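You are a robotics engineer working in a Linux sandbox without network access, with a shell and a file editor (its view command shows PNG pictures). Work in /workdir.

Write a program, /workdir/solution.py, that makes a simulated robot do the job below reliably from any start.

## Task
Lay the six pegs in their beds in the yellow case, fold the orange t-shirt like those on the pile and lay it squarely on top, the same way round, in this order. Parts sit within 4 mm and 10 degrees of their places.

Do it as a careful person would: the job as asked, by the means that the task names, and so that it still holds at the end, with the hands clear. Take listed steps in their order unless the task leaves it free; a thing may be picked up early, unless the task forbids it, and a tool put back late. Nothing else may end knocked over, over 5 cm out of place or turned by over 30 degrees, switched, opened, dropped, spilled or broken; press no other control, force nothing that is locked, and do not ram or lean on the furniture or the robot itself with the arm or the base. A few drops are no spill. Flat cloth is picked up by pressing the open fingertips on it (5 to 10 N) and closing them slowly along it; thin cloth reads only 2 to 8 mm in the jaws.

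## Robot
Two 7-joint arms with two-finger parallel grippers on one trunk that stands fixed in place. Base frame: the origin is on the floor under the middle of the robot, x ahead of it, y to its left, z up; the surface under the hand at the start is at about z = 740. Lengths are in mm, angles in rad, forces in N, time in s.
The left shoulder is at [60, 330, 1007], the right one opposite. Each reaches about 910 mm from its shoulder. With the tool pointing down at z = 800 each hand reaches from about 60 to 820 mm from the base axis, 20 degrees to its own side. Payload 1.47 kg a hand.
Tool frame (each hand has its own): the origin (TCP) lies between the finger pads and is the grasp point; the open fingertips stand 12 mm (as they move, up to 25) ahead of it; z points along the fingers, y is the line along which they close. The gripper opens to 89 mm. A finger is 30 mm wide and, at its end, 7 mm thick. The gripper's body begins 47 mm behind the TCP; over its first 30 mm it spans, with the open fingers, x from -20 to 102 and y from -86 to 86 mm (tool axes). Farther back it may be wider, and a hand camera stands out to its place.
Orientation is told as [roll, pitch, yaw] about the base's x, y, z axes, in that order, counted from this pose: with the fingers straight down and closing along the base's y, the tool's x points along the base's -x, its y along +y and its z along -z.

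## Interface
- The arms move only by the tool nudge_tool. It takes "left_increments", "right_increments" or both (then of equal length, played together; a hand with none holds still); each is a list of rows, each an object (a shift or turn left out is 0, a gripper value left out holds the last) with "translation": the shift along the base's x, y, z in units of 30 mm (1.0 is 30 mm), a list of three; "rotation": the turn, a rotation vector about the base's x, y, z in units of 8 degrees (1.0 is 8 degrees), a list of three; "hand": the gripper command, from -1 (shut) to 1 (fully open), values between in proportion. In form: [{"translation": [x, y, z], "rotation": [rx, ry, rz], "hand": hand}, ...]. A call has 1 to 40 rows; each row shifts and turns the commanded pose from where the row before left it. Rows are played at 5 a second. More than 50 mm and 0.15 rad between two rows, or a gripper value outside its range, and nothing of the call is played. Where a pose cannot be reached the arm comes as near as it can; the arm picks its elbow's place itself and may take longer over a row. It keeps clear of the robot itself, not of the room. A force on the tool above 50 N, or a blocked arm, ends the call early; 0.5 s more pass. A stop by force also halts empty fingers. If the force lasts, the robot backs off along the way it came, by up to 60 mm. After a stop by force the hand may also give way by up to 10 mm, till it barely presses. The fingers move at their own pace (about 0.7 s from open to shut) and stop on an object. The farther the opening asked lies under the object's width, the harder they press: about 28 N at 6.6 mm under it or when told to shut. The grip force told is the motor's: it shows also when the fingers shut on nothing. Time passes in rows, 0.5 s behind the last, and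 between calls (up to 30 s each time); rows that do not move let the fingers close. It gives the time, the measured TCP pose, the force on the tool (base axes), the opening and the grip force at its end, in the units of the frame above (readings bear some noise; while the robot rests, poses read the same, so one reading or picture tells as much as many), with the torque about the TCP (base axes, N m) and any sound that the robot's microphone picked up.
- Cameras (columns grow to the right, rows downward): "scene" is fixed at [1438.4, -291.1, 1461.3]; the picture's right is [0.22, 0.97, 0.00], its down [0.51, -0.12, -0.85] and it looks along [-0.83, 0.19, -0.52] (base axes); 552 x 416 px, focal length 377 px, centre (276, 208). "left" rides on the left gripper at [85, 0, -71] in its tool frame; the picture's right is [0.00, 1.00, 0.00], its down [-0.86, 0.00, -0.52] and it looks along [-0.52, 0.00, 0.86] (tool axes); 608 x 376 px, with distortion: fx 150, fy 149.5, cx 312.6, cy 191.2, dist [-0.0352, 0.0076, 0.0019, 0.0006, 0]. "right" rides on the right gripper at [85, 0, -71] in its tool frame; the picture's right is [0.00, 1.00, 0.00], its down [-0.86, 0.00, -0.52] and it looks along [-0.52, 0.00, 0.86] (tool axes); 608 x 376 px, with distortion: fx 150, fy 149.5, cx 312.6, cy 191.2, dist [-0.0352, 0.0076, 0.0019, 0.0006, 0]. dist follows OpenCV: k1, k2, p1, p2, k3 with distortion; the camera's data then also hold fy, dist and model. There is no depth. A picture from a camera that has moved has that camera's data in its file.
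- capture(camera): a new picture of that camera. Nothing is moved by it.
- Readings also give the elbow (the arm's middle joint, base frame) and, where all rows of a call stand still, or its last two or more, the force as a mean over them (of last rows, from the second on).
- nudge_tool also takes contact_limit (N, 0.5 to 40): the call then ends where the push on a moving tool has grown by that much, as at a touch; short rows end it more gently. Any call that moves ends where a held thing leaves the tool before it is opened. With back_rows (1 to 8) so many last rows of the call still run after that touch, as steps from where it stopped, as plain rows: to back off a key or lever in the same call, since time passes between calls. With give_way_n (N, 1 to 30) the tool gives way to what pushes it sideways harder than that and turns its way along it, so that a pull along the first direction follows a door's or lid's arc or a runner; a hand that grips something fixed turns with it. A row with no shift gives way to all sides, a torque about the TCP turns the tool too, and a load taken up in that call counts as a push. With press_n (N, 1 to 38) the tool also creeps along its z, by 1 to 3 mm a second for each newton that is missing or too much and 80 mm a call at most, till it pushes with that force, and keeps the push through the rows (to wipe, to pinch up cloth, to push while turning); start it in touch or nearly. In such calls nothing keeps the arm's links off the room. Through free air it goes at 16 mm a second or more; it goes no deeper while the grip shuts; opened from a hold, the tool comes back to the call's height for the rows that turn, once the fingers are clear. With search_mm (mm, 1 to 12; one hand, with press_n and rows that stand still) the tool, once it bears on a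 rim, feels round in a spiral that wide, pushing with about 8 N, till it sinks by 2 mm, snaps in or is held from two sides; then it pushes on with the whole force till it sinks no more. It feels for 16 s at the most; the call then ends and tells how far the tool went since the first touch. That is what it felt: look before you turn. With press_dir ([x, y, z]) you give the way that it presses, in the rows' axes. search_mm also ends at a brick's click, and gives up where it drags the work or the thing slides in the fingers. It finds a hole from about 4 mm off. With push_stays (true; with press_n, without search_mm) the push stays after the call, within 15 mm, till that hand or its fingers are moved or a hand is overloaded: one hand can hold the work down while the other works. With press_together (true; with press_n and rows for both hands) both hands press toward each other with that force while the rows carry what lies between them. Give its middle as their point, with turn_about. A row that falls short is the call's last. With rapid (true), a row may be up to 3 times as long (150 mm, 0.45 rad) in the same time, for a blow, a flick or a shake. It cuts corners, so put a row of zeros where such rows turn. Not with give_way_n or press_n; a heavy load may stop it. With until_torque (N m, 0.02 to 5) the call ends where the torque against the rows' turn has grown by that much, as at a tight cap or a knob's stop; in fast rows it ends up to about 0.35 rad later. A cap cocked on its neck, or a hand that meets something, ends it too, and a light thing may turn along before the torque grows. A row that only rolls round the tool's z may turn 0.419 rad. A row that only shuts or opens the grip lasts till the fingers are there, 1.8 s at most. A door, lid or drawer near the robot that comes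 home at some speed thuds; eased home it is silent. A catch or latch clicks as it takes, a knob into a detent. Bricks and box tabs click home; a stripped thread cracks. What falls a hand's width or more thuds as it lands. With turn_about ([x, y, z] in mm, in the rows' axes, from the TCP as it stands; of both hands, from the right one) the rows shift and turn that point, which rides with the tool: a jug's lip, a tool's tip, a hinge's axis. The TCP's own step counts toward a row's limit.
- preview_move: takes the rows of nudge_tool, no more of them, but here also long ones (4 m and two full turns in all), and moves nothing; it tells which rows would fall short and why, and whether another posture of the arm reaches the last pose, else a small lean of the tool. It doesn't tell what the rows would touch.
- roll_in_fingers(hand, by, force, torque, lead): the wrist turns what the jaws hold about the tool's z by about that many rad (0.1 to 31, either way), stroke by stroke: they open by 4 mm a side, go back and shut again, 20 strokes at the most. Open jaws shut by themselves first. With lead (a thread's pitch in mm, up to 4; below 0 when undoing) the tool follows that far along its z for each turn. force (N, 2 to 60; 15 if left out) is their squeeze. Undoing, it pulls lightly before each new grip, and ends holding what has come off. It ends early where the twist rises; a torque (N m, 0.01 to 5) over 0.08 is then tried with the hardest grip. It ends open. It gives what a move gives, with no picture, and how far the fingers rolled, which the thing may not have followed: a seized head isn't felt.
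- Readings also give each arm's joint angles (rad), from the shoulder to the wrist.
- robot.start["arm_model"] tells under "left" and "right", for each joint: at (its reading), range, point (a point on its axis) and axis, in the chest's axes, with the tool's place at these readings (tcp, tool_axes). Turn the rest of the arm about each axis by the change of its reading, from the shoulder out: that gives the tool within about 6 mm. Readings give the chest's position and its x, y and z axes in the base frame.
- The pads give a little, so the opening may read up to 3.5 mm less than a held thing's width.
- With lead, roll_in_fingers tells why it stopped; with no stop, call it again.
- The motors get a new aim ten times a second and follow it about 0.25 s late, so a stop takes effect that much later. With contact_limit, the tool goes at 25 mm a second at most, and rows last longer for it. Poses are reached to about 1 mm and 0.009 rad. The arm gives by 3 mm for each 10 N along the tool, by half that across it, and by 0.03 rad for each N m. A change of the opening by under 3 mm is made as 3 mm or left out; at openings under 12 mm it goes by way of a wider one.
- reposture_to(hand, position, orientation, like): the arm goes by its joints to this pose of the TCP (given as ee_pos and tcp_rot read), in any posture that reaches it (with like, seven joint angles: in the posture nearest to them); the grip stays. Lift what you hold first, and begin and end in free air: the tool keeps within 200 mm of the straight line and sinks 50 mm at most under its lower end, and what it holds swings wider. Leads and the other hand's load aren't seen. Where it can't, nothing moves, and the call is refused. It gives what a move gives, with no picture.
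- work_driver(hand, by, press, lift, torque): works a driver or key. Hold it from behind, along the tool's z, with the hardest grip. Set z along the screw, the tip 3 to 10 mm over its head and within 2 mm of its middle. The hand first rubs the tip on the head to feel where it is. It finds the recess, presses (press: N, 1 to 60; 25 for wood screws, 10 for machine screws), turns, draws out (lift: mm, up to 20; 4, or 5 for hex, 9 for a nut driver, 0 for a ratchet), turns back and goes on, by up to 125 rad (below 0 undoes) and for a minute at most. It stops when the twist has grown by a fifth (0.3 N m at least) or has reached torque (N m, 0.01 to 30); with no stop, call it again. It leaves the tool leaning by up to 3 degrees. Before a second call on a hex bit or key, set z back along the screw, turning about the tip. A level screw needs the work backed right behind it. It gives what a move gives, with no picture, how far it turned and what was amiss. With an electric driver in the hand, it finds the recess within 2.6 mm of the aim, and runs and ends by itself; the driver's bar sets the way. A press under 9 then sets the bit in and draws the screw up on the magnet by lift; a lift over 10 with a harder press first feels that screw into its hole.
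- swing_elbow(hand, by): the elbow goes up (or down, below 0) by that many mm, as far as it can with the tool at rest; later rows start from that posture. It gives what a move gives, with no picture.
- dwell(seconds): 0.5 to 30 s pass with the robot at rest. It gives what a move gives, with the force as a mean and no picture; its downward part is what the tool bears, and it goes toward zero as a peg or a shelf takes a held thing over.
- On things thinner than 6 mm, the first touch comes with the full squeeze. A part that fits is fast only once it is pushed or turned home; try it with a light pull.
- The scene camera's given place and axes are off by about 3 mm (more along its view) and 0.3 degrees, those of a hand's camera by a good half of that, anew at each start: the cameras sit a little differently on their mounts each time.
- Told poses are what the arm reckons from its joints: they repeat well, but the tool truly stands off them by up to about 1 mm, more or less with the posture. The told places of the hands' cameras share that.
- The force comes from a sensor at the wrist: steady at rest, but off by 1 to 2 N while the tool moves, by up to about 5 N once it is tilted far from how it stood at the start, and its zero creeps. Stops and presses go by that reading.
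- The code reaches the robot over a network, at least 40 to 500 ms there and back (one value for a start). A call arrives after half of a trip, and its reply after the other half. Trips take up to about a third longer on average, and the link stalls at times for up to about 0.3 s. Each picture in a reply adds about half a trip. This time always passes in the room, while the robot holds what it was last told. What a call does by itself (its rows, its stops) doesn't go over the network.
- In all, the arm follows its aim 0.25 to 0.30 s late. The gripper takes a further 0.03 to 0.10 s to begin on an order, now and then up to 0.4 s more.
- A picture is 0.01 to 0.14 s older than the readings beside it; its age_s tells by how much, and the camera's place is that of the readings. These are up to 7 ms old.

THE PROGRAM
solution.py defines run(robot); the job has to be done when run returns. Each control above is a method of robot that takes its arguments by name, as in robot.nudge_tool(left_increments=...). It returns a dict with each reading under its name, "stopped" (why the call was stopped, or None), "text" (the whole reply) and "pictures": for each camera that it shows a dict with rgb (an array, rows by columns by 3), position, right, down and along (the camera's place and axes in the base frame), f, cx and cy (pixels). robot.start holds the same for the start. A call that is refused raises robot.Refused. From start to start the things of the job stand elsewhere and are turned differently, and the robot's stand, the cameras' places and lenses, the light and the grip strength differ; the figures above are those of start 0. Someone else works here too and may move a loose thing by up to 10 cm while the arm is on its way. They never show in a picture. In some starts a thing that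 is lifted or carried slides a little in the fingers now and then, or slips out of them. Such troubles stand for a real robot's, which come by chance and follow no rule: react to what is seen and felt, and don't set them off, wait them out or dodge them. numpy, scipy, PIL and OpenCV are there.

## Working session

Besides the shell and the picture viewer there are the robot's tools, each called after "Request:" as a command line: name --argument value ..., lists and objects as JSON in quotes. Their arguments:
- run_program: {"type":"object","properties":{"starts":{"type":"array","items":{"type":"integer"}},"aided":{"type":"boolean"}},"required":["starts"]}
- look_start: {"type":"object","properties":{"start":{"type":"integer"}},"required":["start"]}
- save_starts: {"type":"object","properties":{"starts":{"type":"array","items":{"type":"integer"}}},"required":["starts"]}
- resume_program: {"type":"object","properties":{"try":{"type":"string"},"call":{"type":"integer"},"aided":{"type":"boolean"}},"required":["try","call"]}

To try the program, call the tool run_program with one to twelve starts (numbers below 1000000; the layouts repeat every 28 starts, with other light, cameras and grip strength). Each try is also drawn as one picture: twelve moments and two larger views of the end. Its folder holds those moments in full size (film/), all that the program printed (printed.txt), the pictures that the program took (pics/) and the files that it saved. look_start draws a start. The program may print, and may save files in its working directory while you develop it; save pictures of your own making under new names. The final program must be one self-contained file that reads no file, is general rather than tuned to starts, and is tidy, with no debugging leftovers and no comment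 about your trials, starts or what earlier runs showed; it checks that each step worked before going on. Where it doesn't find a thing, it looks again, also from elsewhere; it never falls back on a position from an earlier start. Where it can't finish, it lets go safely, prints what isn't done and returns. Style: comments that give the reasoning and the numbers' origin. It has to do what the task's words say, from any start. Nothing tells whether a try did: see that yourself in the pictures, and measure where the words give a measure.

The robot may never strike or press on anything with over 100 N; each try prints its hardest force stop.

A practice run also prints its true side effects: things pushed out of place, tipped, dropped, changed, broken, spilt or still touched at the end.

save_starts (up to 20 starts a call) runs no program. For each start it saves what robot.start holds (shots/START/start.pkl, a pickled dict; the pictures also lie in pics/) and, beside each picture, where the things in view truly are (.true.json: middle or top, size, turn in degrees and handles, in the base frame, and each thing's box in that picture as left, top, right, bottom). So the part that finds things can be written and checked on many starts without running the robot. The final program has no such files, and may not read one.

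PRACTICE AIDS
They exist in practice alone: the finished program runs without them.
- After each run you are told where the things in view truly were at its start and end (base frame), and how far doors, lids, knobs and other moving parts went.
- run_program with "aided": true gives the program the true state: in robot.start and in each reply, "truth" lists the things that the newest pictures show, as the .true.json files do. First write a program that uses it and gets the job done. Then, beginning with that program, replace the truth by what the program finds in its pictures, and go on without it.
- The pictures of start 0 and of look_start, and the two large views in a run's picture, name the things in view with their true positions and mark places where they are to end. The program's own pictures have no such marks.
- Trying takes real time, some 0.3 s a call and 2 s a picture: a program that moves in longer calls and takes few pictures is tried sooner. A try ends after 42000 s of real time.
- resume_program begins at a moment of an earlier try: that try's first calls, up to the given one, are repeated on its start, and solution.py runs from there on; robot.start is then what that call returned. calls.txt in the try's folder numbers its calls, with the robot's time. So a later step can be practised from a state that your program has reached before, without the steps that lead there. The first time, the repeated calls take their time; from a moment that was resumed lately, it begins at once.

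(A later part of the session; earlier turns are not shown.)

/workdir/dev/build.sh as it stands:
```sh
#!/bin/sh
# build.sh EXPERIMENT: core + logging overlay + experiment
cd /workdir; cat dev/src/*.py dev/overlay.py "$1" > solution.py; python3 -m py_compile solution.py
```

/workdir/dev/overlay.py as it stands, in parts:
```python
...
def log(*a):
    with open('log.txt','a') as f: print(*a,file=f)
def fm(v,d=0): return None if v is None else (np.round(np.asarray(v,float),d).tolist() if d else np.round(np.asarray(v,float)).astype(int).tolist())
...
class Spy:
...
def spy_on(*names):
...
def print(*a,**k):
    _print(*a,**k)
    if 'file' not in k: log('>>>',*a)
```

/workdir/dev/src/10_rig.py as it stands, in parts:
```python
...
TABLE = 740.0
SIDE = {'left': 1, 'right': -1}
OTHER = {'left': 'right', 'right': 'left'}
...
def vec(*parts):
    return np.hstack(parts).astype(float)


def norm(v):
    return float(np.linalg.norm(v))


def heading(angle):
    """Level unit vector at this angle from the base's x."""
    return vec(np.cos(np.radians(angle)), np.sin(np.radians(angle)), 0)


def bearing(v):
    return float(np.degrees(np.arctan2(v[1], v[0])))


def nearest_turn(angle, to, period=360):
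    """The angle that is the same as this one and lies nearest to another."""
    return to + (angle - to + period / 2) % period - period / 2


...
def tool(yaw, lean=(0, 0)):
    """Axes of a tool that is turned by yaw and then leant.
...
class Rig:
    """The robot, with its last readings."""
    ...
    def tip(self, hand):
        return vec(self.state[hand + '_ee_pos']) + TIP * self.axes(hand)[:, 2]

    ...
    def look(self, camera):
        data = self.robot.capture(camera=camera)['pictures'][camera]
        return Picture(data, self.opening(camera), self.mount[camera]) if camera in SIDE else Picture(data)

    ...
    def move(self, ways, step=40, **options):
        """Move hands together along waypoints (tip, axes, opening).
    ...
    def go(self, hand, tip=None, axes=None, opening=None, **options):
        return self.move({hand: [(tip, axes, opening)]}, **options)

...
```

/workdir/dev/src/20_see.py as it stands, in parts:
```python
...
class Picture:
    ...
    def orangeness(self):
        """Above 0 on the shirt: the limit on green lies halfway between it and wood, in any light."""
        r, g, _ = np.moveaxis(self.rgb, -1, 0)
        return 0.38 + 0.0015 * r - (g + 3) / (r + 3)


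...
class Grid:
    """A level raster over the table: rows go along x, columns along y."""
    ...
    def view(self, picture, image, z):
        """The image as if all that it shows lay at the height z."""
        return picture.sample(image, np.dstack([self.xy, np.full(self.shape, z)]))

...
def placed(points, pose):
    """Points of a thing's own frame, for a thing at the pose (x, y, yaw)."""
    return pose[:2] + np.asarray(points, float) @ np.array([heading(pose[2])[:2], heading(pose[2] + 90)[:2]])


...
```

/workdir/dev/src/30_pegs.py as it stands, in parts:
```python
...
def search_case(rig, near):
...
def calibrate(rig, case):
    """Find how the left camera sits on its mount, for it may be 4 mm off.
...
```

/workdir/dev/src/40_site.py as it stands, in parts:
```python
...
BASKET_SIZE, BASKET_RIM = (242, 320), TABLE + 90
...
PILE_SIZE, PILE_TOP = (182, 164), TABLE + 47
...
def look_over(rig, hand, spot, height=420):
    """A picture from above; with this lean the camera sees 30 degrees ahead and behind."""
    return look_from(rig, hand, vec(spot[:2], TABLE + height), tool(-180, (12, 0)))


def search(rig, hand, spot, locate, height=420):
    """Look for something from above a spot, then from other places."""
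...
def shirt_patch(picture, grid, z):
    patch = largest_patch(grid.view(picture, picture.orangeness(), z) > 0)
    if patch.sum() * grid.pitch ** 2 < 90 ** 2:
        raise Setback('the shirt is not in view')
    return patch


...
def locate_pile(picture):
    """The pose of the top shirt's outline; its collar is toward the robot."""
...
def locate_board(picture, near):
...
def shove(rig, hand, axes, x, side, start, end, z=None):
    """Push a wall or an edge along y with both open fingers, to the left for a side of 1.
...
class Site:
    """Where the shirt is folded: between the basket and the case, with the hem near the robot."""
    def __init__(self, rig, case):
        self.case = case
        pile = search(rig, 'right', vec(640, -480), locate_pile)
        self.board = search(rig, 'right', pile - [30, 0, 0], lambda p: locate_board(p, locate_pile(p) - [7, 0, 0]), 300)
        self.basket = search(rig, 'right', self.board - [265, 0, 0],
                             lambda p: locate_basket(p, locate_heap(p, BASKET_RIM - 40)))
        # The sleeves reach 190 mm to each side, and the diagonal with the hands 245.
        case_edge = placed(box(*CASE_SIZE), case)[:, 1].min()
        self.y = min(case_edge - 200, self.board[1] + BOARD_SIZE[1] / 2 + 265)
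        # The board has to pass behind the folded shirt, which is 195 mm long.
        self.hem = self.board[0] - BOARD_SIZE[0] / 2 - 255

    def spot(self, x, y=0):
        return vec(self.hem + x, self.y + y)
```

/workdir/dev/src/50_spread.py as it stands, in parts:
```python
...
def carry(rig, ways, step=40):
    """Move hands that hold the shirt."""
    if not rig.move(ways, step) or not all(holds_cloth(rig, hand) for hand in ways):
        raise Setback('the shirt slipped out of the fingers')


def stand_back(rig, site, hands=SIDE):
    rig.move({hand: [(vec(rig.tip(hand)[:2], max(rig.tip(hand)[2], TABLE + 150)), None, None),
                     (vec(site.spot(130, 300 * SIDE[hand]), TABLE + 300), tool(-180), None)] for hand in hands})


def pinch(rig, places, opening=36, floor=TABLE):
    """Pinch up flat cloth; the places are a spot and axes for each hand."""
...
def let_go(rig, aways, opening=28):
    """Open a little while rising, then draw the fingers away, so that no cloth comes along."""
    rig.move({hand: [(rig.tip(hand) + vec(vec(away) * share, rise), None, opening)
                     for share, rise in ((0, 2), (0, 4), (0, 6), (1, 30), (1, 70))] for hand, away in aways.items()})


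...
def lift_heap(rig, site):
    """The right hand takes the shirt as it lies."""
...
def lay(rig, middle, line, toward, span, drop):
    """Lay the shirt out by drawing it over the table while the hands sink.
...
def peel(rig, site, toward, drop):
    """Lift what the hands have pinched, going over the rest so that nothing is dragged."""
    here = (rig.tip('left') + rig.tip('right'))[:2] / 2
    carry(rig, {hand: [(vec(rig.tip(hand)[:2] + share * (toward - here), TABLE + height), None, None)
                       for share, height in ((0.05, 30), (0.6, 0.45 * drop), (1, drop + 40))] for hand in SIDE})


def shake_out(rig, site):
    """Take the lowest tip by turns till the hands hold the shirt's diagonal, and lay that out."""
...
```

```bash
cd /workdir; sed -i 's/BOARD_SIZE\[0\] \/ 2 - 255/BOARD_SIZE[0] \/ 2 - 238/' dev/src/40_site.py
cat > dev/src/60_fold.py <<'E'
# ---------------------------------------------------------------- folding

def local(points, pose):
    """Places as seen from a pose: the inverse of placed()."""
    return placed(np.asarray(points, float) - pose[:2], vec(0, 0, -pose[2]))


def view_shirt(rig, site, z=TABLE + 5, hand='left'):
    """The places that the shirt covers, and those of its print."""
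    stand_back(rig, site)
    picture = look_over(rig, hand, site.spot(200))
    grid = Grid(site.spot(-120, -350), site.spot(560, 350), 2)
    patch = shirt_patch(picture, grid, z)
    return grid.xy[patch], grid.xy[patch & (grid.view(picture, picture.orangeness(), z) < -0.1)]


def turn_over(rig, moves, rise):
    """Carry pinched edges over in an arc. A move is (start, end, yaw, first lean, last lean)."""
    carry(rig, {hand: [(vec(start + (end - start) * (1 - np.cos(np.pi * t)) / 2,
                            TABLE + rise * norm(end - start) / 2 * np.sin(np.pi * t) + 4 + 13 * t),
                        tool(yaw, vec(first) + t * (vec(last) - first)), None) for t in np.arange(1, 9) / 8]
                for hand, (start, end, yaw, first, last) in moves.items()}, 28)
    let_go(rig, {hand: 18 * (end - start) / norm(end - start) for hand, (start, end, *_) in moves.items()}, 26)
E
cat > dev/x_s1.py <<'E'
spy_on('find_lowest','take_lowest','locate_heap','locate_basket','locate_pile','locate_board','lay')
P0={0:406.4,1:460.6,2:450.5,3:420.6,4:473.7,5:444.1,6:384.8,7:365.0,8:428.0,9:451.0,10:389.0,11:385.6,12:404.8,13:449.7,14:387.2,15:398.2,16:374.2,17:443.4,18:376.6,19:381.5,20:443.5,21:422.4,22:381.4,23:436.0,24:362.3,25:445.6,26:457.4,27:455.0}
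def variant(robot,starts): return int(np.argmin([abs(P0[s]-robot.start['right_ee_pos'][0]) for s in starts]))
def SH(): return np.array(THINGS['orange t-shirt']['own_corners'])[:,:2]
def pair_pinch(rig,site,a,b,swap=False):
    if (a[1]<b[1]) != swap: a,b=b,a
    th=bearing(a-b); yaw=nearest_turn(th,-150,180)
    rig.move({h:[(vec(p,TABLE+230),tool(yaw),36)] for h,p in (('left',a),('right',b))})
    pinch(rig,{'left':(a,tool(yaw)),'right':(b,tool(yaw))})
def hem_points(cloth):
    C=SH(); u=(C[0]-C[1])/norm(C[0]-C[1]); v=vec(-u[1],u[0])
    if v@(cloth.mean(0)-C[0])<0: v=-v
    return C[0]-u*18+v*9,C[1]+u*18+v*9
def frame():
    C=SH(); o=(C[0]+C[1])/2; n=vec(THINGS['orange t-shirt']['neck'][:2]); return vec(o,bearing(n-o))
def reach_out(q,side,v0,v1):
    m=(q[:,0]>v0)&(q[:,0]<v1); return np.percentile(side*q[m,1],99.5)
def side_fold(rig,site,cloth,pose,side,var):
    q=local(cloth,pose); far='left' if side>0 else 'right'; near=OTHER[far]
    uh=reach_out(q,side,5,45); us=reach_out(q,side,255,290)
    v0=np.percentile(q[(side*q[:,1]>uh-40)&(q[:,0]<100),0],1)
    log('   fold',side,fm(pose),uh,us,v0)
    out=side*heading(pose[2]+90)[:2]; yaw=pose[2]-180
    P=lambda v,u:placed([(v,side*u)],pose)[0]
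    inset=[14,26,16,18][var]; opening=[36,36,36,50][var]
    moves={near:(P(v0+20,uh-10),P(v0+20,194-uh+10),yaw,0*out,28*out)}
    if var==2: moves[far]=(P(272,us-inset),P(272,205-us+inset),yaw+90*side,-18*out,35*out)
    else: moves[far]=(P(272,us-inset),P(272,194+(opening-36)/2-us+inset),yaw,-[10,0,0,10][var]*out,38*out)
    rig.move({h:[(vec(m[0][0],site.y+SIDE[h]*140,TABLE+240),tool(-180),36),(vec(m[0],TABLE+170),tool(m[2],m[3]),opening)] for h,m in moves.items()})
    pinch(rig,{h:(m[0],tool(m[2],m[3])) for h,m in moves.items()},opening if var==3 else 36)
    turn_over(rig,moves,0.8)
    rig.move({h:[(vec(rig.tip(h)[0],site.y+SIDE[h]*140,TABLE+200),None,None)] for h in SIDE})
def half_fold(rig,site,cloth,pose):
    q=local(cloth,pose); mid=(reach_out(q,1,20,350)-reach_out(q,-1,20,350))/2
    lo,hi=np.percentile(q[:,0],[0.5,99.9]); ahead=heading(pose[2])[:2]; left=heading(pose[2]+90)[:2]
    moves={}
    for h,s in SIDE.items():
        u=mid+s*64; vp=np.percentile(q[abs(q[:,1]-u)<12,0],99.5)-20
        moves[h]=(placed([(vp,u)],pose)[0],placed([(lo+hi+18-vp,u)],pose)[0],pose[2]-180+90*s,-s*18*left,-s*14*left+12*ahead)
    log('   half',mid,lo,hi,[fm(m[0]) for m in moves.values()])
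    pinch(rig,{h:(m[0],tool(m[2],m[3])) for h,m in moves.items()})
    turn_over(rig,moves,0.85)
def bring_board(rig,site):
    b=search(rig,'right',site.board-[30,0,0],lambda p:locate_board(p,locate_pile(p)-[7,0,0]),300)
    goal=min(site.y+60,-60)
    shove(rig,'right',tool(-270,(0,-10)),b[0]-25,1,b[1]-110,goal-110)
    return vec(b[0],goal,0)
def lay_on_pile(rig,site,cloth,pile,var):
    (cx,cy),(w,hh),a=cv2.minAreaRect(cloth.astype(np.float32)); pose=vec(cx,cy,nearest_turn(a,0,90))
    q=local(cloth,pose); lo=np.percentile(q[:,0],2); hi=np.percentile(q[:,0],99); mid=np.mean(np.percentile(q[:,1],[2,98]))
    log('   package',fm(pose),w,hh,lo,hi,mid)
    ahead=heading(pose[2])[:2]; left=heading(pose[2]+90)[:2]
    lean=[0,14][var]; opening=54
    places={h:(placed([(lo+18,mid+s*60)],pose)[0],tool(pose[2]-180+90*s,-s*13*left+lean*ahead)) for h,s in SIDE.items()}
    pinch(rig,places,opening)
    L=hi-lo-18-opening/2
    ways={h:[(vec(placed([(lo+18+x,mid+s*61)],pose)[0],TABLE+z),None,None) for x,z in ((3,20),(25,80),(80,140),(L+10,L+45),(L+10,L+100))] for h,s in SIDE.items()}
    carry(rig,ways,28); rig.look('scene')
    ahead=heading(pile[2])[:2]; left=heading(pile[2]+90)[:2]; far=PILE_SIZE[0]/2
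    ways={h:[(vec(placed([(far-x,s*61)],pile)[0],PILE_TOP+z),tool(pile[2]-180+90*s,-s*13*left+30*ahead),None) for x,z in ((10,L+50),(10,L+20),(14,L),(0.4*L,0.85*L),(0.72*L,0.58*L),(0.93*L,0.3*L),(L+2,14))] for h,s in SIDE.items()}
    carry(rig,{h:w[:1] for h,w in ways.items()},28); rig.look('scene')
    carry(rig,{h:w[1:] for h,w in ways.items()},25); rig.look('scene')
    let_go(rig,{h:-22*ahead for h in SIDE},34)
def run(robot):
    v=variant(robot,[0,1,4,8,12,17,19,24]); log('variant',v)
    rig=Rig(Spy(robot))
    rig.move({'left':[(vec(500,270,1050),tool(-270),None)],'right':[(vec(480,-330,1080),tool(-180),None)]})
    case=search_case(rig,vec(520,220,0)); calibrate(rig,case)
    rig.go('left',vec(450,280,1050),tool(-180))
    site=Site(rig,case); log('site',site.hem,site.y)
    edge_=site.basket[1]+160; goal=min(edge_,site.y-228)
    if edge_-goal>8: shove(rig,'right',tool(-90),site.basket[0],-1,edge_,goal,BASKET_RIM-40)
    site.basket[1]+=goal-edge_
    stand_back(rig,site)
    lift_heap(rig,site)
    shake_out(rig,site)
    cloth,_=view_shirt(rig,site)
    C=SH(); mid=cloth.mean(0)
    pair_pinch(rig,site,*[c+(mid-c)/norm(mid-c)*8 for c in C[2:]])
    peel(rig,site,site.spot(200),300)
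    lay(rig,site.spot(350),90,0,335,290)
    cloth,_=view_shirt(rig,site)
    pair_pinch(rig,site,*hem_points(cloth)); peel(rig,site,site.spot(230),385)
    lay(rig,site.spot(12),90,180,248,385)
    cloth,pr=view_shirt(rig,site); log('print',len(pr))
    if len(pr)>60:
        pair_pinch(rig,site,*hem_points(cloth)); peel(rig,site,site.spot(230),385)
        lay(rig,site.spot(190,140),0,90,248,340)
        cloth,pr=view_shirt(rig,site)
        a,b=sorted(hem_points(cloth),key=lambda p:p[0])
        pair_pinch(rig,site,a,b,a[1]<b[1]); peel(rig,site,site.spot(200),385)
        lay(rig,site.spot(12),90,180,248,385)
        cloth,pr=view_shirt(rig,site); log('print',len(pr))
    pose=frame()
    side_fold(rig,site,cloth,pose,1,v%4)
    cloth,_=view_shirt(rig,site)
    C=SH(); h=C[np.argmin(C[:2,1])]; n=vec(THINGS['orange t-shirt']['neck'][:2])
    yaw=bearing(n-h)-np.degrees(np.arctan2(141,372)); pose=vec(h+141*heading(yaw+90)[:2],yaw)
    side_fold(rig,site,cloth,pose,-1,v%4)
    cloth,_=view_shirt(rig,site)
    half_fold(rig,site,cloth,pose)
    cloth,_=view_shirt(rig,site,TABLE+12)
    stand_back(rig,site)
    b=bring_board(rig,site)
    stand_back(rig,site)
    pile=locate_pile(look_over(rig,'left',b[:2]-[60,0],330)); pile[2]=locate_board(rig.look('left'),pile-[7,0,0])[2]
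    cloth,_=view_shirt(rig,site,TABLE+12)
    lay_on_pile(rig,site,cloth,pile,v//4)
    stand_back(rig,site); look_over(rig,'left',b[:2]-[30,0],330); rig.look('scene')
    stand_back(rig,site)
    b=locate_board(look_over(rig,'left',b[:2]-[30,0],330),pile-[7,0,0]); stand_back(rig,site)
    if b[1]+110>-90:
        shove(rig,'left',tool(-270,(0,-45)),b[0]-25,-1,b[1]+110,-125); stand_back(rig,site,['left'])
        b=locate_board(look_over(rig,'right',vec(b[0]-30,-215),330),vec(b[0],-218,b[2]))
    shove(rig,'right',tool(-90,(0,-8)),b[0]-25,-1,b[1]+110,site.board[1]+110)
    if edge_-goal>8: shove(rig,'right',tool(-90),site.basket[0],1,goal-20,edge_-20,BASKET_RIM-40)
    look_over(rig,'right',site.board[:2]-[30,0],330)
E
sh dev/build.sh dev/x_s1.py
```

```text
(no output)
```

Request:
run_program --starts '[0,1,4,8,12,17,19,24]' --aided true

```text
start 0: the program crashed; ended at 44 s after 22 calls; force stops 0; side effects: none; picture: runs/021_start0/film.png
truly, at the start (base frame, mm): yellow peg case middle [520.0, 137.0, 747.0], turned -125.0 degrees; blue storm peg middle [683.0, 114.0, 752.0], turned 89.0 degrees; blue storm peg middle [694.0, 208.0, 752.0], turned 76.0 degrees; blue storm peg middle [727.0, 109.0, 752.0], turned -93.0 degrees; blue storm peg middle [738.0, 203.0, 752.0], turned -103.0 degrees; blue storm peg middle [771.0, 104.0, 752.0], turned 87.0 degrees; blue storm peg middle [782.0, 198.0, 752.0], turned 78.0 degrees; orange t-shirt middle [427.0, -547.0, 778.0], its own corners (two of the hem, then the upper outer ends) [[522.0, -512.0, 747.0], [430.0, -512.0, 745.0], [356.0, -477.0, 748.0], [464.0, -641.0, 745.0]], the middle of its top edge [334.0, -591.0, 755.0], 23% lying open; laundry soap bar middle [530.0,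 640.0, 875.0], turned -160.0 degrees; kitchen scale middle [760.0, 720.0, 869.0], turned 0.0 degrees
truly, at the end (base frame, mm): yellow peg case middle [520.0, 137.0, 747.0], turned -125.0 degrees; blue storm peg middle [683.0, 114.0, 752.0], turned 89.0 degrees; blue storm peg middle [694.0, 208.0, 752.0], turned 76.0 degrees; blue storm peg middle [727.0, 109.0, 752.0], turned -93.0 degrees; blue storm peg middle [738.0, 203.0, 752.0], turned -103.0 degrees; blue storm peg middle [771.0, 104.0, 752.0], turned 87.0 degrees; blue storm peg middle [782.0, 198.0, 752.0], turned 78.0 degrees; orange t-shirt middle [427.0, -547.0, 778.0], its own corners (two of the hem, then the upper outer ends) [[522.0, -512.0, 747.0], [430.0, -512.0, 745.0], [356.0, -477.0, 748.0], [464.0, -641.0, 745.0]], the middle of its top edge [334.0, -591.0, 755.0], 23% lying open; small white clothes basket middle [426.0, -558.0, 785.0], turned 92.0 degrees; laundry soap bar middle [530.0, 640.0, 875.0], turned -160.0 degrees; folded blue t-shirt middle [704.0, -592.0, 776.0], turned 88.0 degrees
Traceback (most recent call last):
  File "solution.py", line 1043, in run
    site=Site(rig,case); log('site',site.hem,site.y)
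  File "solution.py", line 738, in __init__
    self.basket = search(rig, 'right', self.board - [265, 0, 0],
                  ~~~~~~^^^^^^^^^^^^^^^^^^^^^^^^^^^^^^^^^^^^^^^^
  File "solution.py", line 651, in search
    raise missing
  File "solution.py", line 648, in search
    return locate(look_over(rig, hand, spot[:2] + shift, height))
  File "solution.py", line 739, in <lambda>
    lambda p: locate_basket(p, locate_heap(p, BASKET_RIM - 40)))
              ~~~~~~~~~~~~~^^^^^^^^^^^^^^^^^^^^^^^^^^^^^^^^^^^^
  File "solution.py", line 961, in wrapped
    r=f(*a,**k)
  File "solution.py", line 684, in locate_basket
    raise Setback('the basket is not in view')
<run_path>.Setback: the basket is not in view

start 1: the program crashed; ended at 170 s after 89 calls; force stops 0; side effects: line tee is still touched; picture: runs/021_start1/film.png
truly, at the start (base frame, mm): yellow peg case middle [515.0, 281.0, 747.0], turned -174.0 degrees; blue storm peg middle [682.0, 315.0, 752.0], turned 86.0 degrees; blue storm peg middle [699.0, 408.0, 752.0], turned 73.0 degrees; blue storm peg middle [725.0, 307.0, 752.0], turned -96.0 degrees; blue storm peg middle [742.0, 400.0, 752.0], turned -106.0 degrees; blue storm peg middle [768.0, 299.0, 752.0], turned 84.0 degrees; blue storm peg middle [785.0, 392.0, 752.0], turned 75.0 degrees; orange t-shirt middle [431.0, -350.0, 778.0], its own corners (two of the hem, then the upper outer ends) [[528.0, -318.0, 747.0], [436.0, -314.0, 745.0], [363.0, -277.0, 748.0], [466.0, -445.0, 745.0]], the middle of its top edge [337.0, -390.0, 755.0], 23% lying open; laundry soap bar middle [530.0, 840.0, 875.0], turned -160.0 degrees
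truly, at the end (base frame, mm): yellow peg case middle [515.0, 281.0, 747.0], turned -174.0 degrees; blue storm peg middle [682.0, 315.0, 752.0], turned 86.0 degrees; blue storm peg middle [699.0, 408.0, 752.0], turned 73.0 degrees; blue storm peg middle [725.0, 307.0, 752.0], turned -96.0 degrees; blue storm peg middle [742.0, 400.0, 752.0], turned -106.0 degrees; blue storm peg middle [768.0, 299.0, 752.0], turned 84.0 degrees; blue storm peg middle [785.0, 392.0, 752.0], turned 75.0 degrees; orange t-shirt middle [491.0, 66.0, 1148.0], its own corners (two of the hem, then the upper outer ends) [[544.0, 117.0, 1050.0], [466.0, 42.0, 908.0], [570.0, 80.0, 1111.0], [494.0, 87.0, 1227.0]], the middle of its top edge [495.0, 79.0, 1257.0], 11% lying open; small white clothes basket middle [430.0, -384.0, 785.0], turned 90.0 degrees; folded blue t-shirt middle [702.0, -378.0, 776.0], turned 94.0 degrees
Traceback (most recent call last):
  File "solution.py", line 1049, in run
    shake_out(rig,site)
    ~~~~~~~~~^^^^^^^^^^
  File "solution.py", line 901, in shake_out
    raise Setback('the shirt does not hang free')
<run_path>.Setback: the shirt does not hang free

start 4: the program crashed; ended at 164 s after 89 calls; force stops 0; side effects: line tee is still touched; picture: runs/021_start4/film.png
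truly, at the start (base frame, mm): yellow peg case middle [468.0, 246.0, 747.0], turned -112.0 degrees; blue storm peg middle [631.0, 227.0, 752.0], turned 96.0 degrees; blue storm peg middle [630.0, 322.0, 752.0], turned 83.0 degrees; blue storm peg middle [675.0, 228.0, 752.0], turned -86.0 degrees; blue storm peg middle [674.0, 322.0, 752.0], turned -96.0 degrees; blue storm peg middle [719.0, 228.0, 752.0], turned 94.0 degrees; blue storm peg middle [718.0, 322.0, 752.0], turned 85.0 degrees; orange t-shirt middle [373.0, -443.0, 778.0], its own corners (two of the hem, then the upper outer ends) [[472.0, -419.0, 747.0], [380.0, -408.0, 745.0], [310.0, -366.0, 748.0], [400.0, -541.0, 745.0]], the middle of its top edge [276.0, -476.0, 755.0], 23% lying open; small white clothes basket middle [371.0, -453.0, 785.0], turned 86.0 degrees
truly, at the end (base frame, mm): yellow peg case middle [468.0, 246.0, 747.0], turned -112.0 degrees; blue storm peg middle [631.0, 227.0, 752.0], turned 96.0 degrees; blue storm peg middle [630.0, 322.0, 752.0], turned 83.0 degrees; blue storm peg middle [675.0, 228.0, 752.0], turned -86.0 degrees; blue storm peg middle [674.0, 322.0, 752.0], turned -96.0 degrees; blue storm peg middle [719.0, 228.0, 752.0], turned 94.0 degrees; blue storm peg middle [718.0, 322.0, 752.0], turned 85.0 degrees; orange t-shirt middle [442.0, -38.0, 1104.0], its own corners (two of the hem, then the upper outer ends) [[508.0, 5.0, 977.0], [455.0, -78.0, 881.0], [430.0, -84.0, 1014.0], [459.0, -40.0, 1188.0]], the middle of its top edge [417.0, -31.0, 1249.0], 13% lying open; small white clothes basket middle [375.0, -490.0, 785.0], turned 89.0 degrees; folded blue t-shirt middle [654.0, -482.0, 776.0], turned 88.0 degrees
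Traceback (most recent call last):
  File "solution.py", line 1049, in run
    shake_out(rig,site)
    ~~~~~~~~~^^^^^^^^^^
  File "solution.py", line 901, in shake_out
    raise Setback('the shirt does not hang free')
<run_path>.Setback: the shirt does not hang free

start 8: the program crashed; ended at 186 s after 89 calls; force stops 0; side effects: line tee basket was pushed out of place; line tee is still touched; picture: runs/021_start8/film.png
truly, at the start (base frame, mm): yellow peg case middle [588.0, 186.0, 747.0], turned 94.0 degrees; blue storm peg middle [720.0, 229.0, 752.0], turned 89.0 degrees; blue storm peg middle [732.0, 323.0, 752.0], turned 76.0 degrees; blue storm peg middle [764.0, 223.0, 752.0], turned -93.0 degrees; blue storm peg middle [776.0, 317.0, 752.0], turned -103.0 degrees; blue storm peg middle [808.0, 218.0, 752.0], turned 87.0 degrees; blue storm peg middle [820.0, 311.0, 752.0], turned 78.0 degrees; orange t-shirt middle [471.0, -420.0, 778.0], its own corners (two of the hem, then the upper outer ends) [[568.0, -391.0, 747.0], [476.0, -385.0, 745.0], [404.0, -346.0, 748.0], [502.0, -516.0, 745.0]], the middle of its top edge [375.0, -458.0, 755.0], 23% lying open; laundry soap bar middle [580.0, 740.0, 875.0], turned -160.0 degrees; small white clothes basket middle [469.0, -431.0, 785.0], turned 88.0 degrees
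truly, at the end (base frame, mm): yellow peg case middle [588.0, 186.0, 747.0], turned 94.0 degrees; blue storm peg middle [720.0, 229.0, 752.0], turned 89.0 degrees; blue storm peg middle [732.0, 323.0, 752.0], turned 76.0 degrees; blue storm peg middle [764.0, 223.0, 752.0], turned -93.0 degrees; blue storm peg middle [776.0, 317.0, 752.0], turned -103.0 degrees; blue storm peg middle [808.0, 218.0, 752.0], turned 87.0 degrees; blue storm peg middle [820.0, 311.0, 752.0], turned 78.0 degrees; orange t-shirt middle [522.0, -26.0, 1054.0], its own corners (two of the hem, then the upper outer ends) [[503.0, -26.0, 1000.0], [544.0, 46.0, 869.0], [528.0, -104.0, 863.0], [537.0, -5.0, 1233.0]], the middle of its top edge [564.0, -21.0, 1076.0], 15% lying open; small white clothes basket middle [470.0, -500.0, 785.0], turned 90.0 degrees; folded blue t-shirt middle [747.0, -494.0, 776.0], turned 89.0 degrees
Traceback (most recent call last):
  File "solution.py", line 1049, in run
    shake_out(rig,site)
    ~~~~~~~~~^^^^^^^^^^
  File "solution.py", line 901, in shake_out
    raise Setback('the shirt does not hang free')
<run_path>.Setback: the shirt does not hang free

start 12: the program crashed; ended at 171 s after 89 calls; force stops 0; side effects: line tee is still touched; picture: runs/021_start12/film.png
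truly, at the start (base frame, mm): yellow peg case middle [489.0, 119.0, 747.0], turned 140.0 degrees; blue storm peg middle [695.0, 100.0, 752.0], turned 99.0 degrees; blue storm peg middle [691.0, 194.0, 752.0], turned 86.0 degrees; blue storm peg middle [739.0, 102.0, 752.0], turned -83.0 degrees; blue storm peg middle [735.0, 196.0, 752.0], turned -93.0 degrees; blue storm peg middle [783.0, 104.0, 752.0], turned 97.0 degrees; blue storm peg middle [779.0, 198.0, 752.0], turned 88.0 degrees; orange t-shirt middle [420.0, -550.0, 778.0], its own corners (two of the hem, then the upper outer ends) [[518.0, -523.0, 747.0], [426.0, -515.0, 745.0], [355.0, -475.0, 748.0], [449.0, -647.0, 745.0]], the middle of its top edge [324.0, -586.0, 755.0], 23% lying open; laundry soap bar middle [530.0, 640.0, 875.0], turned -160.0 degrees; kitchen scale middle [760.0, 720.0, 869.0], turned 0.0 degrees; kitchen scale tare button middle [815.0, 634.0, 879.0], slid to -0.0 (shut 0.0, open 2.0); small white clothes basket middle [418.0, -561.0, 785.0], turned 87.0 degrees
truly, at the end (base frame, mm): yellow peg case middle [489.0, 119.0, 747.0], turned 140.0 degrees; blue storm peg middle [695.0, 100.0, 752.0], turned 99.0 degrees; blue storm peg middle [691.0, 194.0, 752.0], turned 86.0 degrees; blue storm peg middle [739.0, 102.0, 752.0], turned -83.0 degrees; blue storm peg middle [735.0, 196.0, 752.0], turned -93.0 degrees; blue storm peg middle [783.0, 104.0, 752.0], turned 97.0 degrees; blue storm peg middle [779.0, 198.0, 752.0], turned 88.0 degrees; orange t-shirt middle [503.0, -162.0, 1045.0], its own corners (two of the hem, then the upper outer ends) [[485.0, -129.0, 984.0], [484.0, -267.0, 861.0], [535.0, -144.0, 856.0], [468.0, -109.0, 1233.0]], the middle of its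 top edge [435.0, -122.0, 1066.0], 18% lying open; small white clothes basket middle [420.0, -580.0, 785.0], turned 89.0 degrees
truly, parts that move: kitchen scale tare button slides from 0 (shut) to 2 (open) mm: -0 at the start, -0 to -0 on the way, -0 at the end
Traceback (most recent call last):
  File "solution.py", line 1049, in run
    shake_out(rig,site)
    ~~~~~~~~~^^^^^^^^^^
  File "solution.py", line 901, in shake_out
    raise Setback('the shirt does not hang free')
<run_path>.Setback: the shirt does not hang free

start 17: the program crashed; ended at 177 s after 85 calls; force stops 0; side effects: line tee is still touched; picture: runs/021_start17/film.png
truly, at the start (base frame, mm): yellow peg case middle [531.0, 293.0, 747.0], turned -19.0 degrees; blue storm peg middle [722.0, 209.0, 752.0], turned 97.0 degrees; blue storm peg middle [721.0, 303.0, 752.0], turned 84.0 degrees; blue storm peg middle [766.0, 209.0, 752.0], turned -85.0 degrees; blue storm peg middle [765.0, 303.0, 752.0], turned -95.0 degrees; blue storm peg middle [810.0, 209.0, 752.0], turned 95.0 degrees; blue storm peg middle [809.0, 304.0, 752.0], turned 86.0 degrees; orange t-shirt middle [481.0, -450.0, 778.0], its own corners (two of the hem, then the upper outer ends) [[578.0, -418.0, 747.0], [486.0, -414.0, 745.0], [413.0, -377.0, 748.0], [516.0, -545.0, 745.0]], the middle of its top edge [387.0, -490.0, 755.0], 23% lying open; peg tray middle [765.0, 256.0, 746.0], turned 91.0 degrees; small white clothes basket middle [480.0, -460.0, 785.0], turned 90.0 degrees
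truly, at the end (base frame, mm): yellow peg case middle [531.0, 293.0, 747.0], turned -19.0 degrees; blue storm peg middle [722.0, 209.0, 752.0], turned 97.0 degrees; blue storm peg middle [721.0, 303.0, 752.0], turned 84.0 degrees; blue storm peg middle [766.0, 209.0, 752.0], turned -85.0 degrees; blue storm peg middle [765.0, 303.0, 752.0], turned -95.0 degrees; blue storm peg middle [810.0, 209.0, 752.0], turned 95.0 degrees; blue storm peg middle [809.0, 304.0, 752.0], turned 86.0 degrees; orange t-shirt middle [543.0, 1.0, 1121.0], its own corners (two of the hem, then the upper outer ends) [[601.0, -7.0, 1042.0], [508.0, 5.0, 896.0], [591.0, 45.0, 993.0], [548.0, 58.0, 1236.0]], the middle of its top edge [550.0, 38.0, 1196.0], 11% lying open; small white clothes basket middle [480.0, -460.0, 785.0], turned 90.0 degrees; folded blue t-shirt middle [755.0, -444.0, 776.0], turned 88.0 degrees
Traceback (most recent call last):
  File "solution.py", line 1049, in run
    shake_out(rig,site)
    ~~~~~~~~~^^^^^^^^^^
  File "solution.py", line 901, in shake_out
    raise Setback('the shirt does not hang free')
<run_path>.Setback: the shirt does not hang free

start 19: the program crashed; ended at 173 s after 89 calls; force stops 0; side effects: line tee is still touched; picture: runs/021_start19/film.png
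truly, at the start (base frame, mm): yellow peg case middle [521.0, 264.0, 747.0], turned -79.0 degrees; blue storm peg middle [684.0, 248.0, 752.0], turned 86.0 degrees; blue storm peg middle [699.0, 341.0, 752.0], turned 73.0 degrees; blue storm peg middle [727.0, 241.0, 752.0], turned -96.0 degrees; blue storm peg middle [743.0, 334.0, 752.0], turned -106.0 degrees; blue storm peg middle [770.0, 234.0, 752.0], turned 84.0 degrees; blue storm peg middle [786.0, 327.0, 752.0], turned 75.0 degrees; orange t-shirt middle [421.0, -385.0, 778.0], its own corners (two of the hem, then the upper outer ends) [[519.0, -361.0, 747.0], [428.0, -351.0, 745.0], [358.0, -308.0, 748.0], [448.0, -483.0, 745.0]], the middle of its top edge [324.0, -419.0, 755.0], 23% lying open; small white clothes basket middle [418.0, -396.0, 785.0], turned 86.0 degrees
truly, at the end (base frame, mm): yellow peg case middle [521.0, 264.0, 747.0], turned -79.0 degrees; blue storm peg middle [684.0, 248.0, 752.0], turned 86.0 degrees; blue storm peg middle [699.0, 341.0, 752.0], turned 73.0 degrees; blue storm peg middle [727.0, 241.0, 752.0], turned -96.0 degrees; blue storm peg middle [743.0, 334.0, 752.0], turned -106.0 degrees; blue storm peg middle [770.0, 234.0, 752.0], turned 84.0 degrees; blue storm peg middle [786.0, 327.0, 752.0], turned 75.0 degrees; orange t-shirt middle [490.0, 34.0, 1109.0], its own corners (two of the hem, then the upper outer ends) [[577.0, 14.0, 1015.0], [506.0, 12.0, 895.0], [484.0, 53.0, 952.0], [511.0, 20.0, 1219.0]], the middle of its top edge [521.0, 32.0, 1174.0], 12% lying open; small white clothes basket middle [423.0, -431.0, 785.0], turned 89.0 degrees; folded blue t-shirt middle [701.0, -420.0, 776.0], turned 94.0 degrees
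Traceback (most recent call last):
  File "solution.py", line 1049, in run
    shake_out(rig,site)
    ~~~~~~~~~^^^^^^^^^^
  File "solution.py", line 901, in shake_out
    raise Setback('the shirt does not hang free')
<run_path>.Setback: the shirt does not hang free

start 24: the program crashed; ended at 192 s after 89 calls; force stops 0; side effects: line tee is still touched; picture: runs/021_start24/film.png
truly, at the start (base frame, mm): yellow peg case middle [509.0, 132.0, 747.0], turned 78.0 degrees; blue storm peg middle [675.0, 120.0, 752.0], turned 98.0 degrees; blue storm peg middle [672.0, 214.0, 752.0], turned 85.0 degrees; blue storm peg middle [719.0, 121.0, 752.0], turned -84.0 degrees; blue storm peg middle [716.0, 215.0, 752.0], turned -94.0 degrees; blue storm peg middle [763.0, 123.0, 752.0], turned 96.0 degrees; blue storm peg middle [760.0, 217.0, 752.0], turned 87.0 degrees; orange t-shirt middle [432.0, -549.0, 778.0], its own corners (two of the hem, then the upper outer ends) [[528.0, -518.0, 747.0], [436.0, -514.0, 745.0], [363.0, -477.0, 748.0], [466.0, -645.0, 745.0]], the middle of its top edge [337.0, -590.0, 755.0], 23% lying open; laundry soap bar middle [530.0, 640.0, 875.0], turned -160.0 degrees; kitchen scale middle [760.0, 720.0, 869.0], turned 0.0 degrees; kitchen scale tare button middle [815.0, 634.0, 879.0], slid to -0.0 (shut 0.0, open 2.0)
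truly, at the end (base frame, mm): yellow peg case middle [509.0, 132.0, 747.0], turned 78.0 degrees; blue storm peg middle [675.0, 120.0, 752.0], turned 98.0 degrees; blue storm peg middle [672.0, 214.0, 752.0], turned 85.0 degrees; blue storm peg middle [719.0, 121.0, 752.0], turned -84.0 degrees; blue storm peg middle [716.0, 215.0, 752.0], turned -94.0 degrees; blue storm peg middle [763.0, 123.0, 752.0], turned 96.0 degrees; blue storm peg middle [760.0, 217.0, 752.0], turned 87.0 degrees; orange t-shirt middle [482.0, -122.0, 1039.0], its own corners (two of the hem, then the upper outer ends) [[430.0, -165.0, 978.0], [453.0, -129.0, 825.0], [491.0, -60.0, 862.0], [479.0, -119.0, 1237.0]], the middle of its top edge [554.0, -102.0, 1086.0], 13% lying open; small white clothes basket middle [431.0, -602.0, 785.0], turned 90.0 degrees
truly, parts that move: kitchen scale tare button slides from 0 (shut) to 2 (open) mm: -0 at the start, -0 to -0 on the way, -0 at the end
Traceback (most recent call last):
  File "solution.py", line 1049, in run
    shake_out(rig,site)
    ~~~~~~~~~^^^^^^^^^^
  File "solution.py", line 901, in shake_out
    raise Setback('the shirt does not hang free')
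<run_path>.Setback: the shirt does not hang free
```

```bash
cd /workdir; for n in 1 4 8 12 17 19 24; do echo "start $n: $(grep take_lowest runs/021_start$n/log.txt | grep -v '^#' | awk '{printf "%d ", $2}') | widths $(grep -B1 '^    take_lowest' runs/021_start$n/log.txt | grep -o ' w[0-9.]*' | tr -d '\n')"; done; sed -n '8,75p' runs/021_start12/log.txt | cut -c1-170
```

```text
start 1: 233 292 245 314 331  | widths  w2.4 w4.8 w4.5 w2.7 w5.1
start 4: 237 306 313 342 360  | widths  w2.4 w2.8 w2.4 w2.4 w3.6
start 8: 245 301 250 316 319  | widths  w2.4 w2.8 w3.1 w4.5 w2.8
start 12: 236 278 211 299 282  | widths  w2.4 w3.2 w4.5 w3.5 w1.9
start 17: 235 297 262 309 342  | widths  w2.4 w3.2 w4.3 w3.2 w4.8
start 19: 226 283 246 346 306  | widths  w2.4 w5.2 w3.8 w2.4 w3.5
start 24: 237 277 310 345 342  | widths  w2.4 w4.0 w5.6 w3.6 w3.6
#7 cap left calibrate [[518, -523, 747], [426, -515, 745], [355, -475, 748], [449, -647, 745]] [324, -586, 755] 0.23
#8 run t=27.4 r=6 L=[450, 280, 1075] w88.8 g0 [0, 0, 0] 
#9 look_from t=29.9 r=4 R=[572, -479, 1073] w88.8 g0 [0, 0, 0] 
#10 cap right look_from [[518, -523, 747], [426, -515, 745], [355, -475, 748], [449, -647, 745]] [324, -586, 755] 0.23
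    locate_pile [699.8, -566.8, -1.0]
#11 look_from t=32.8 r=4 R=[601, -567, 954] w88.8 g0 [0, 0, 0] 
#12 cap right look_from [[518, -523, 747], [426, -515, 745], [355, -475, 748], [449, -647, 745]] [324, -586, 755] 0.23
    locate_pile [700.8, -569.1, -2.7]
    locate_board [691.8, -568.1, -3.6]
#13 look_from t=35.5 r=4 R=[359, -568, 1071] w88.8 g0 [0, 0, 0] 
#14 cap right look_from [[518, -523, 747], [426, -515, 745], [355, -475, 748], [449, -647, 745]] [324, -586, 755] 0.23
    locate_heap [423.0, -553.2]
    locate_basket [414.2, -561.5, -2.6]
site 328.8219557176542 -193.10762420422145
#15 shove t=39.6 r=6 R=[415, -375, 866] w88.8 g0 [0, 0, 0] 
#16 shove t=42.5 r=6 R=[415, -374, 815] w88.8 g0 [0, 0, 0] 
#17 shove t=44.4 r=17 R=[414, -397, 817] w88.8 g0 [0, 0, 0] 
#18 shove t=46.5 r=10 R=[414, -396, 914] w88.8 g0 [0, 0, 0] 
#19 stand_back t=49.8 r=6 L=[458, 107, 1066] w88.8 g0 [0, 0, 0] R=[459, -494, 1066] w88.8 g0 [0, 0, 0] 
#20 look_from t=51.4 r=4 R=[345, -582, 1072] w88.8 g0 [0, 0, 0] 
#21 cap right look_from [[519, -539, 747], [427, -534, 745], [355, -496, 748], [455, -665, 745]] [327, -608, 755] 0.23
    locate_heap [424.1, -572.2]
#22 lift_heap t=53.8 r=12 R=[424, -573, 829] w60.0 g0 [0, 0, 0] 
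#23 lift_heap t=56.3 r=51 R=[424, -572, 829] w4.5 g27 [0, 0, 0] 
#24 carry t=60.2 r=85 R=[423, -573, 1244] w4.5 g28 [0, 0, 0] 
#25 carry t=64.9 r=90 R=[488, -214, 1344] w4.0 g28 [0, 0, 0] 
#26 take_lowest t=66.6 r=28 L=[458, 107, 1065] w88.8 g0 [0, 0, 0] R=[488, -214, 1344] w4.0 g29 [0, 0, 0] 
#27 look_from t=71.5 r=81 L=[488, -24, 1014] w88.8 g0 [0, 1, 0] 
#28 cap left look_from [[538, -194, 1140], [507, -160, 1240], [444, -106, 1171], [481, -239, 1073]] [419, -177, 1153] 0.13
#29 look_from t=73.5 r=31 L=[628, -73, 1115] w88.8 g0 [0, 1, 0] 
#30 cap left look_from [[538, -194, 1139], [507, -160, 1240], [443, -106, 1172], [481, -239, 1073]] [419, -177, 1153] 0.13
#31 look_from t=76.0 r=34 L=[378, -74, 1140] w88.8 g0 [0, 1, 0] 
#32 cap left look_from [[538, -194, 1139], [507, -160, 1240], [445, -104, 1171], [482, -239, 1073]] [419, -175, 1152] 0.13
    find_lowest [484.8, -228.9, 1076.0]
#33 take_lowest t=78.3 r=35 L=[486, -224, 1091] w80.0 g0 [0, 1, 0] 
#34 take_lowest t=79.8 r=27 L=[486, -224, 1091] w2.4 g28 [0, 1, 0] 
    take_lowest 236.324
#35 carry t=82.6 r=61 L=[489, -88, 1254] w2.4 g28 [0, 0, 0] R=[489, -299, 1255] w4.0 g28 [0, 0, 0] 
#36 pass_over t=83.8 r=24 R=[489, -299, 1255] w69.6 g0 [0, 0, 0] 
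#37 pass_over t=85.8 r=30 R=[488, -515, 1171] w69.6 g0 [0, 0, 0] 
#38 carry t=87.3 r=24 L=[488, -173, 1344] w2.4 g28 [0, 1, 0] 
#39 take_lowest t=88.9 r=25 L=[489, -172, 1344] w2.4 g27 [0, 1, 0] R=[488, -516, 1170] w69.6 g0 [0, 0, 0] 
#40 look_from t=91.6 r=40 R=[490, -363, 1015] w88.3 g0 [0, 0, 0] 
#41 cap right look_from [[509, -190, 1085], [566, -220, 1063], [449, -243, 1021], [489, -193, 1318]] [435, -158, 1239] 0.14
#42 look_from t=93.8 r=30 R=[628, -313, 1099] w88.3 g0 [0, 0, 0] 
#43 cap right look_from [[510, -189, 1085], [566, -220, 1063], [449, -242, 1021], [489, -193, 1318]] [435, -158, 1239] 0.14
#44 look_from t=96.3 r=39 R=[378, -313, 1087] w88.3 g0 [0, 0, 0] 
#45 cap right look_from [[509, -190, 1085], [566, -221, 1063], [449, -242, 1021], [489, -194, 1318]] [434, -158, 1239] 0.14
    find_lowest [491.6, -202.1, 1028.0]
#46 take_lowest t=98.6 r=36 R=[492, -208, 1044] w79.5 g0 [0, 0, 0] 
#47 take_lowest t=100.7 r=42 R=[492, -208, 1043] w3.2 g28 [0, 0, 0] 
    take_lowest 278.106
#48 carry t=102.8 r=55 L=[489, -86, 1254] w2.4 g28 [0, 1, 0] R=[489, -299, 1255] w3.2 g28 [0, 0, 0] 
#49 pass_over t=104.3 r=35 L=[489, -87, 1254] w69.6 g0 [0, 0, 0] 
#50 pass_over t=106.3 r=47 L=[489, 130, 1171] w69.6 g0 [0, 1, 0] 
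#51 carry t=108.0 r=38 R=[488, -213, 1344] w3.2 g28 [0, 0, 0] 
#52 take_lowest t=109.7 r=33 L=[489, 130, 1171] w69.6 g0 [0, 1, 0] R=[488, -214, 1344] w3.2 g28 [0, 0, 0] 
#53 look_from t=112.4 r=54 L=[488, -22, 1013] w88.3 g0 [0, 1, 0] 
#54 cap left look_from [[471, -230, 1236], [481, -191, 1281], [490, -200, 1308], [476, -154, 1090]] [407, -156, 1250] 0.13
#55 look_from t=114.6 r=46 L=[629, -73, 1175] w88.3 g0 [0, 1, 0] 
#56 cap left look_from [[472, -230, 1236], [481, -191, 1281], [490, -201, 1309], [476, -154, 1090]] [406, -157, 1250] 0.13
#57 look_from t=117.0 r=52 L=[378, -73, 1160] w88.3 g0 [0, 1, 0] 
#58 cap left look_from [[471, -230, 1236], [481, -191, 1281], [490, -200, 1308], [477, -155, 1090]] [407, -157, 1250] 0.13
    find_lowest [488.9, -144.3, 1096.0]
#59 take_lowest t=119.4 r=52 L=[489, -140, 1111] w79.5 g0 [0, 1, 0] 
#60 take_lowest t=125.4 r=156 L=[489, -140, 1112] w4.5 g8 [0, 1, 0] 
    take_lowest 211.196
#61 carry t=127.7 r=62 L=[489, -88, 1254] w4.5 g8 [0, 1, 0] R=[488, -298, 1254] w3.2 g28 [0, 0, 0] 
```

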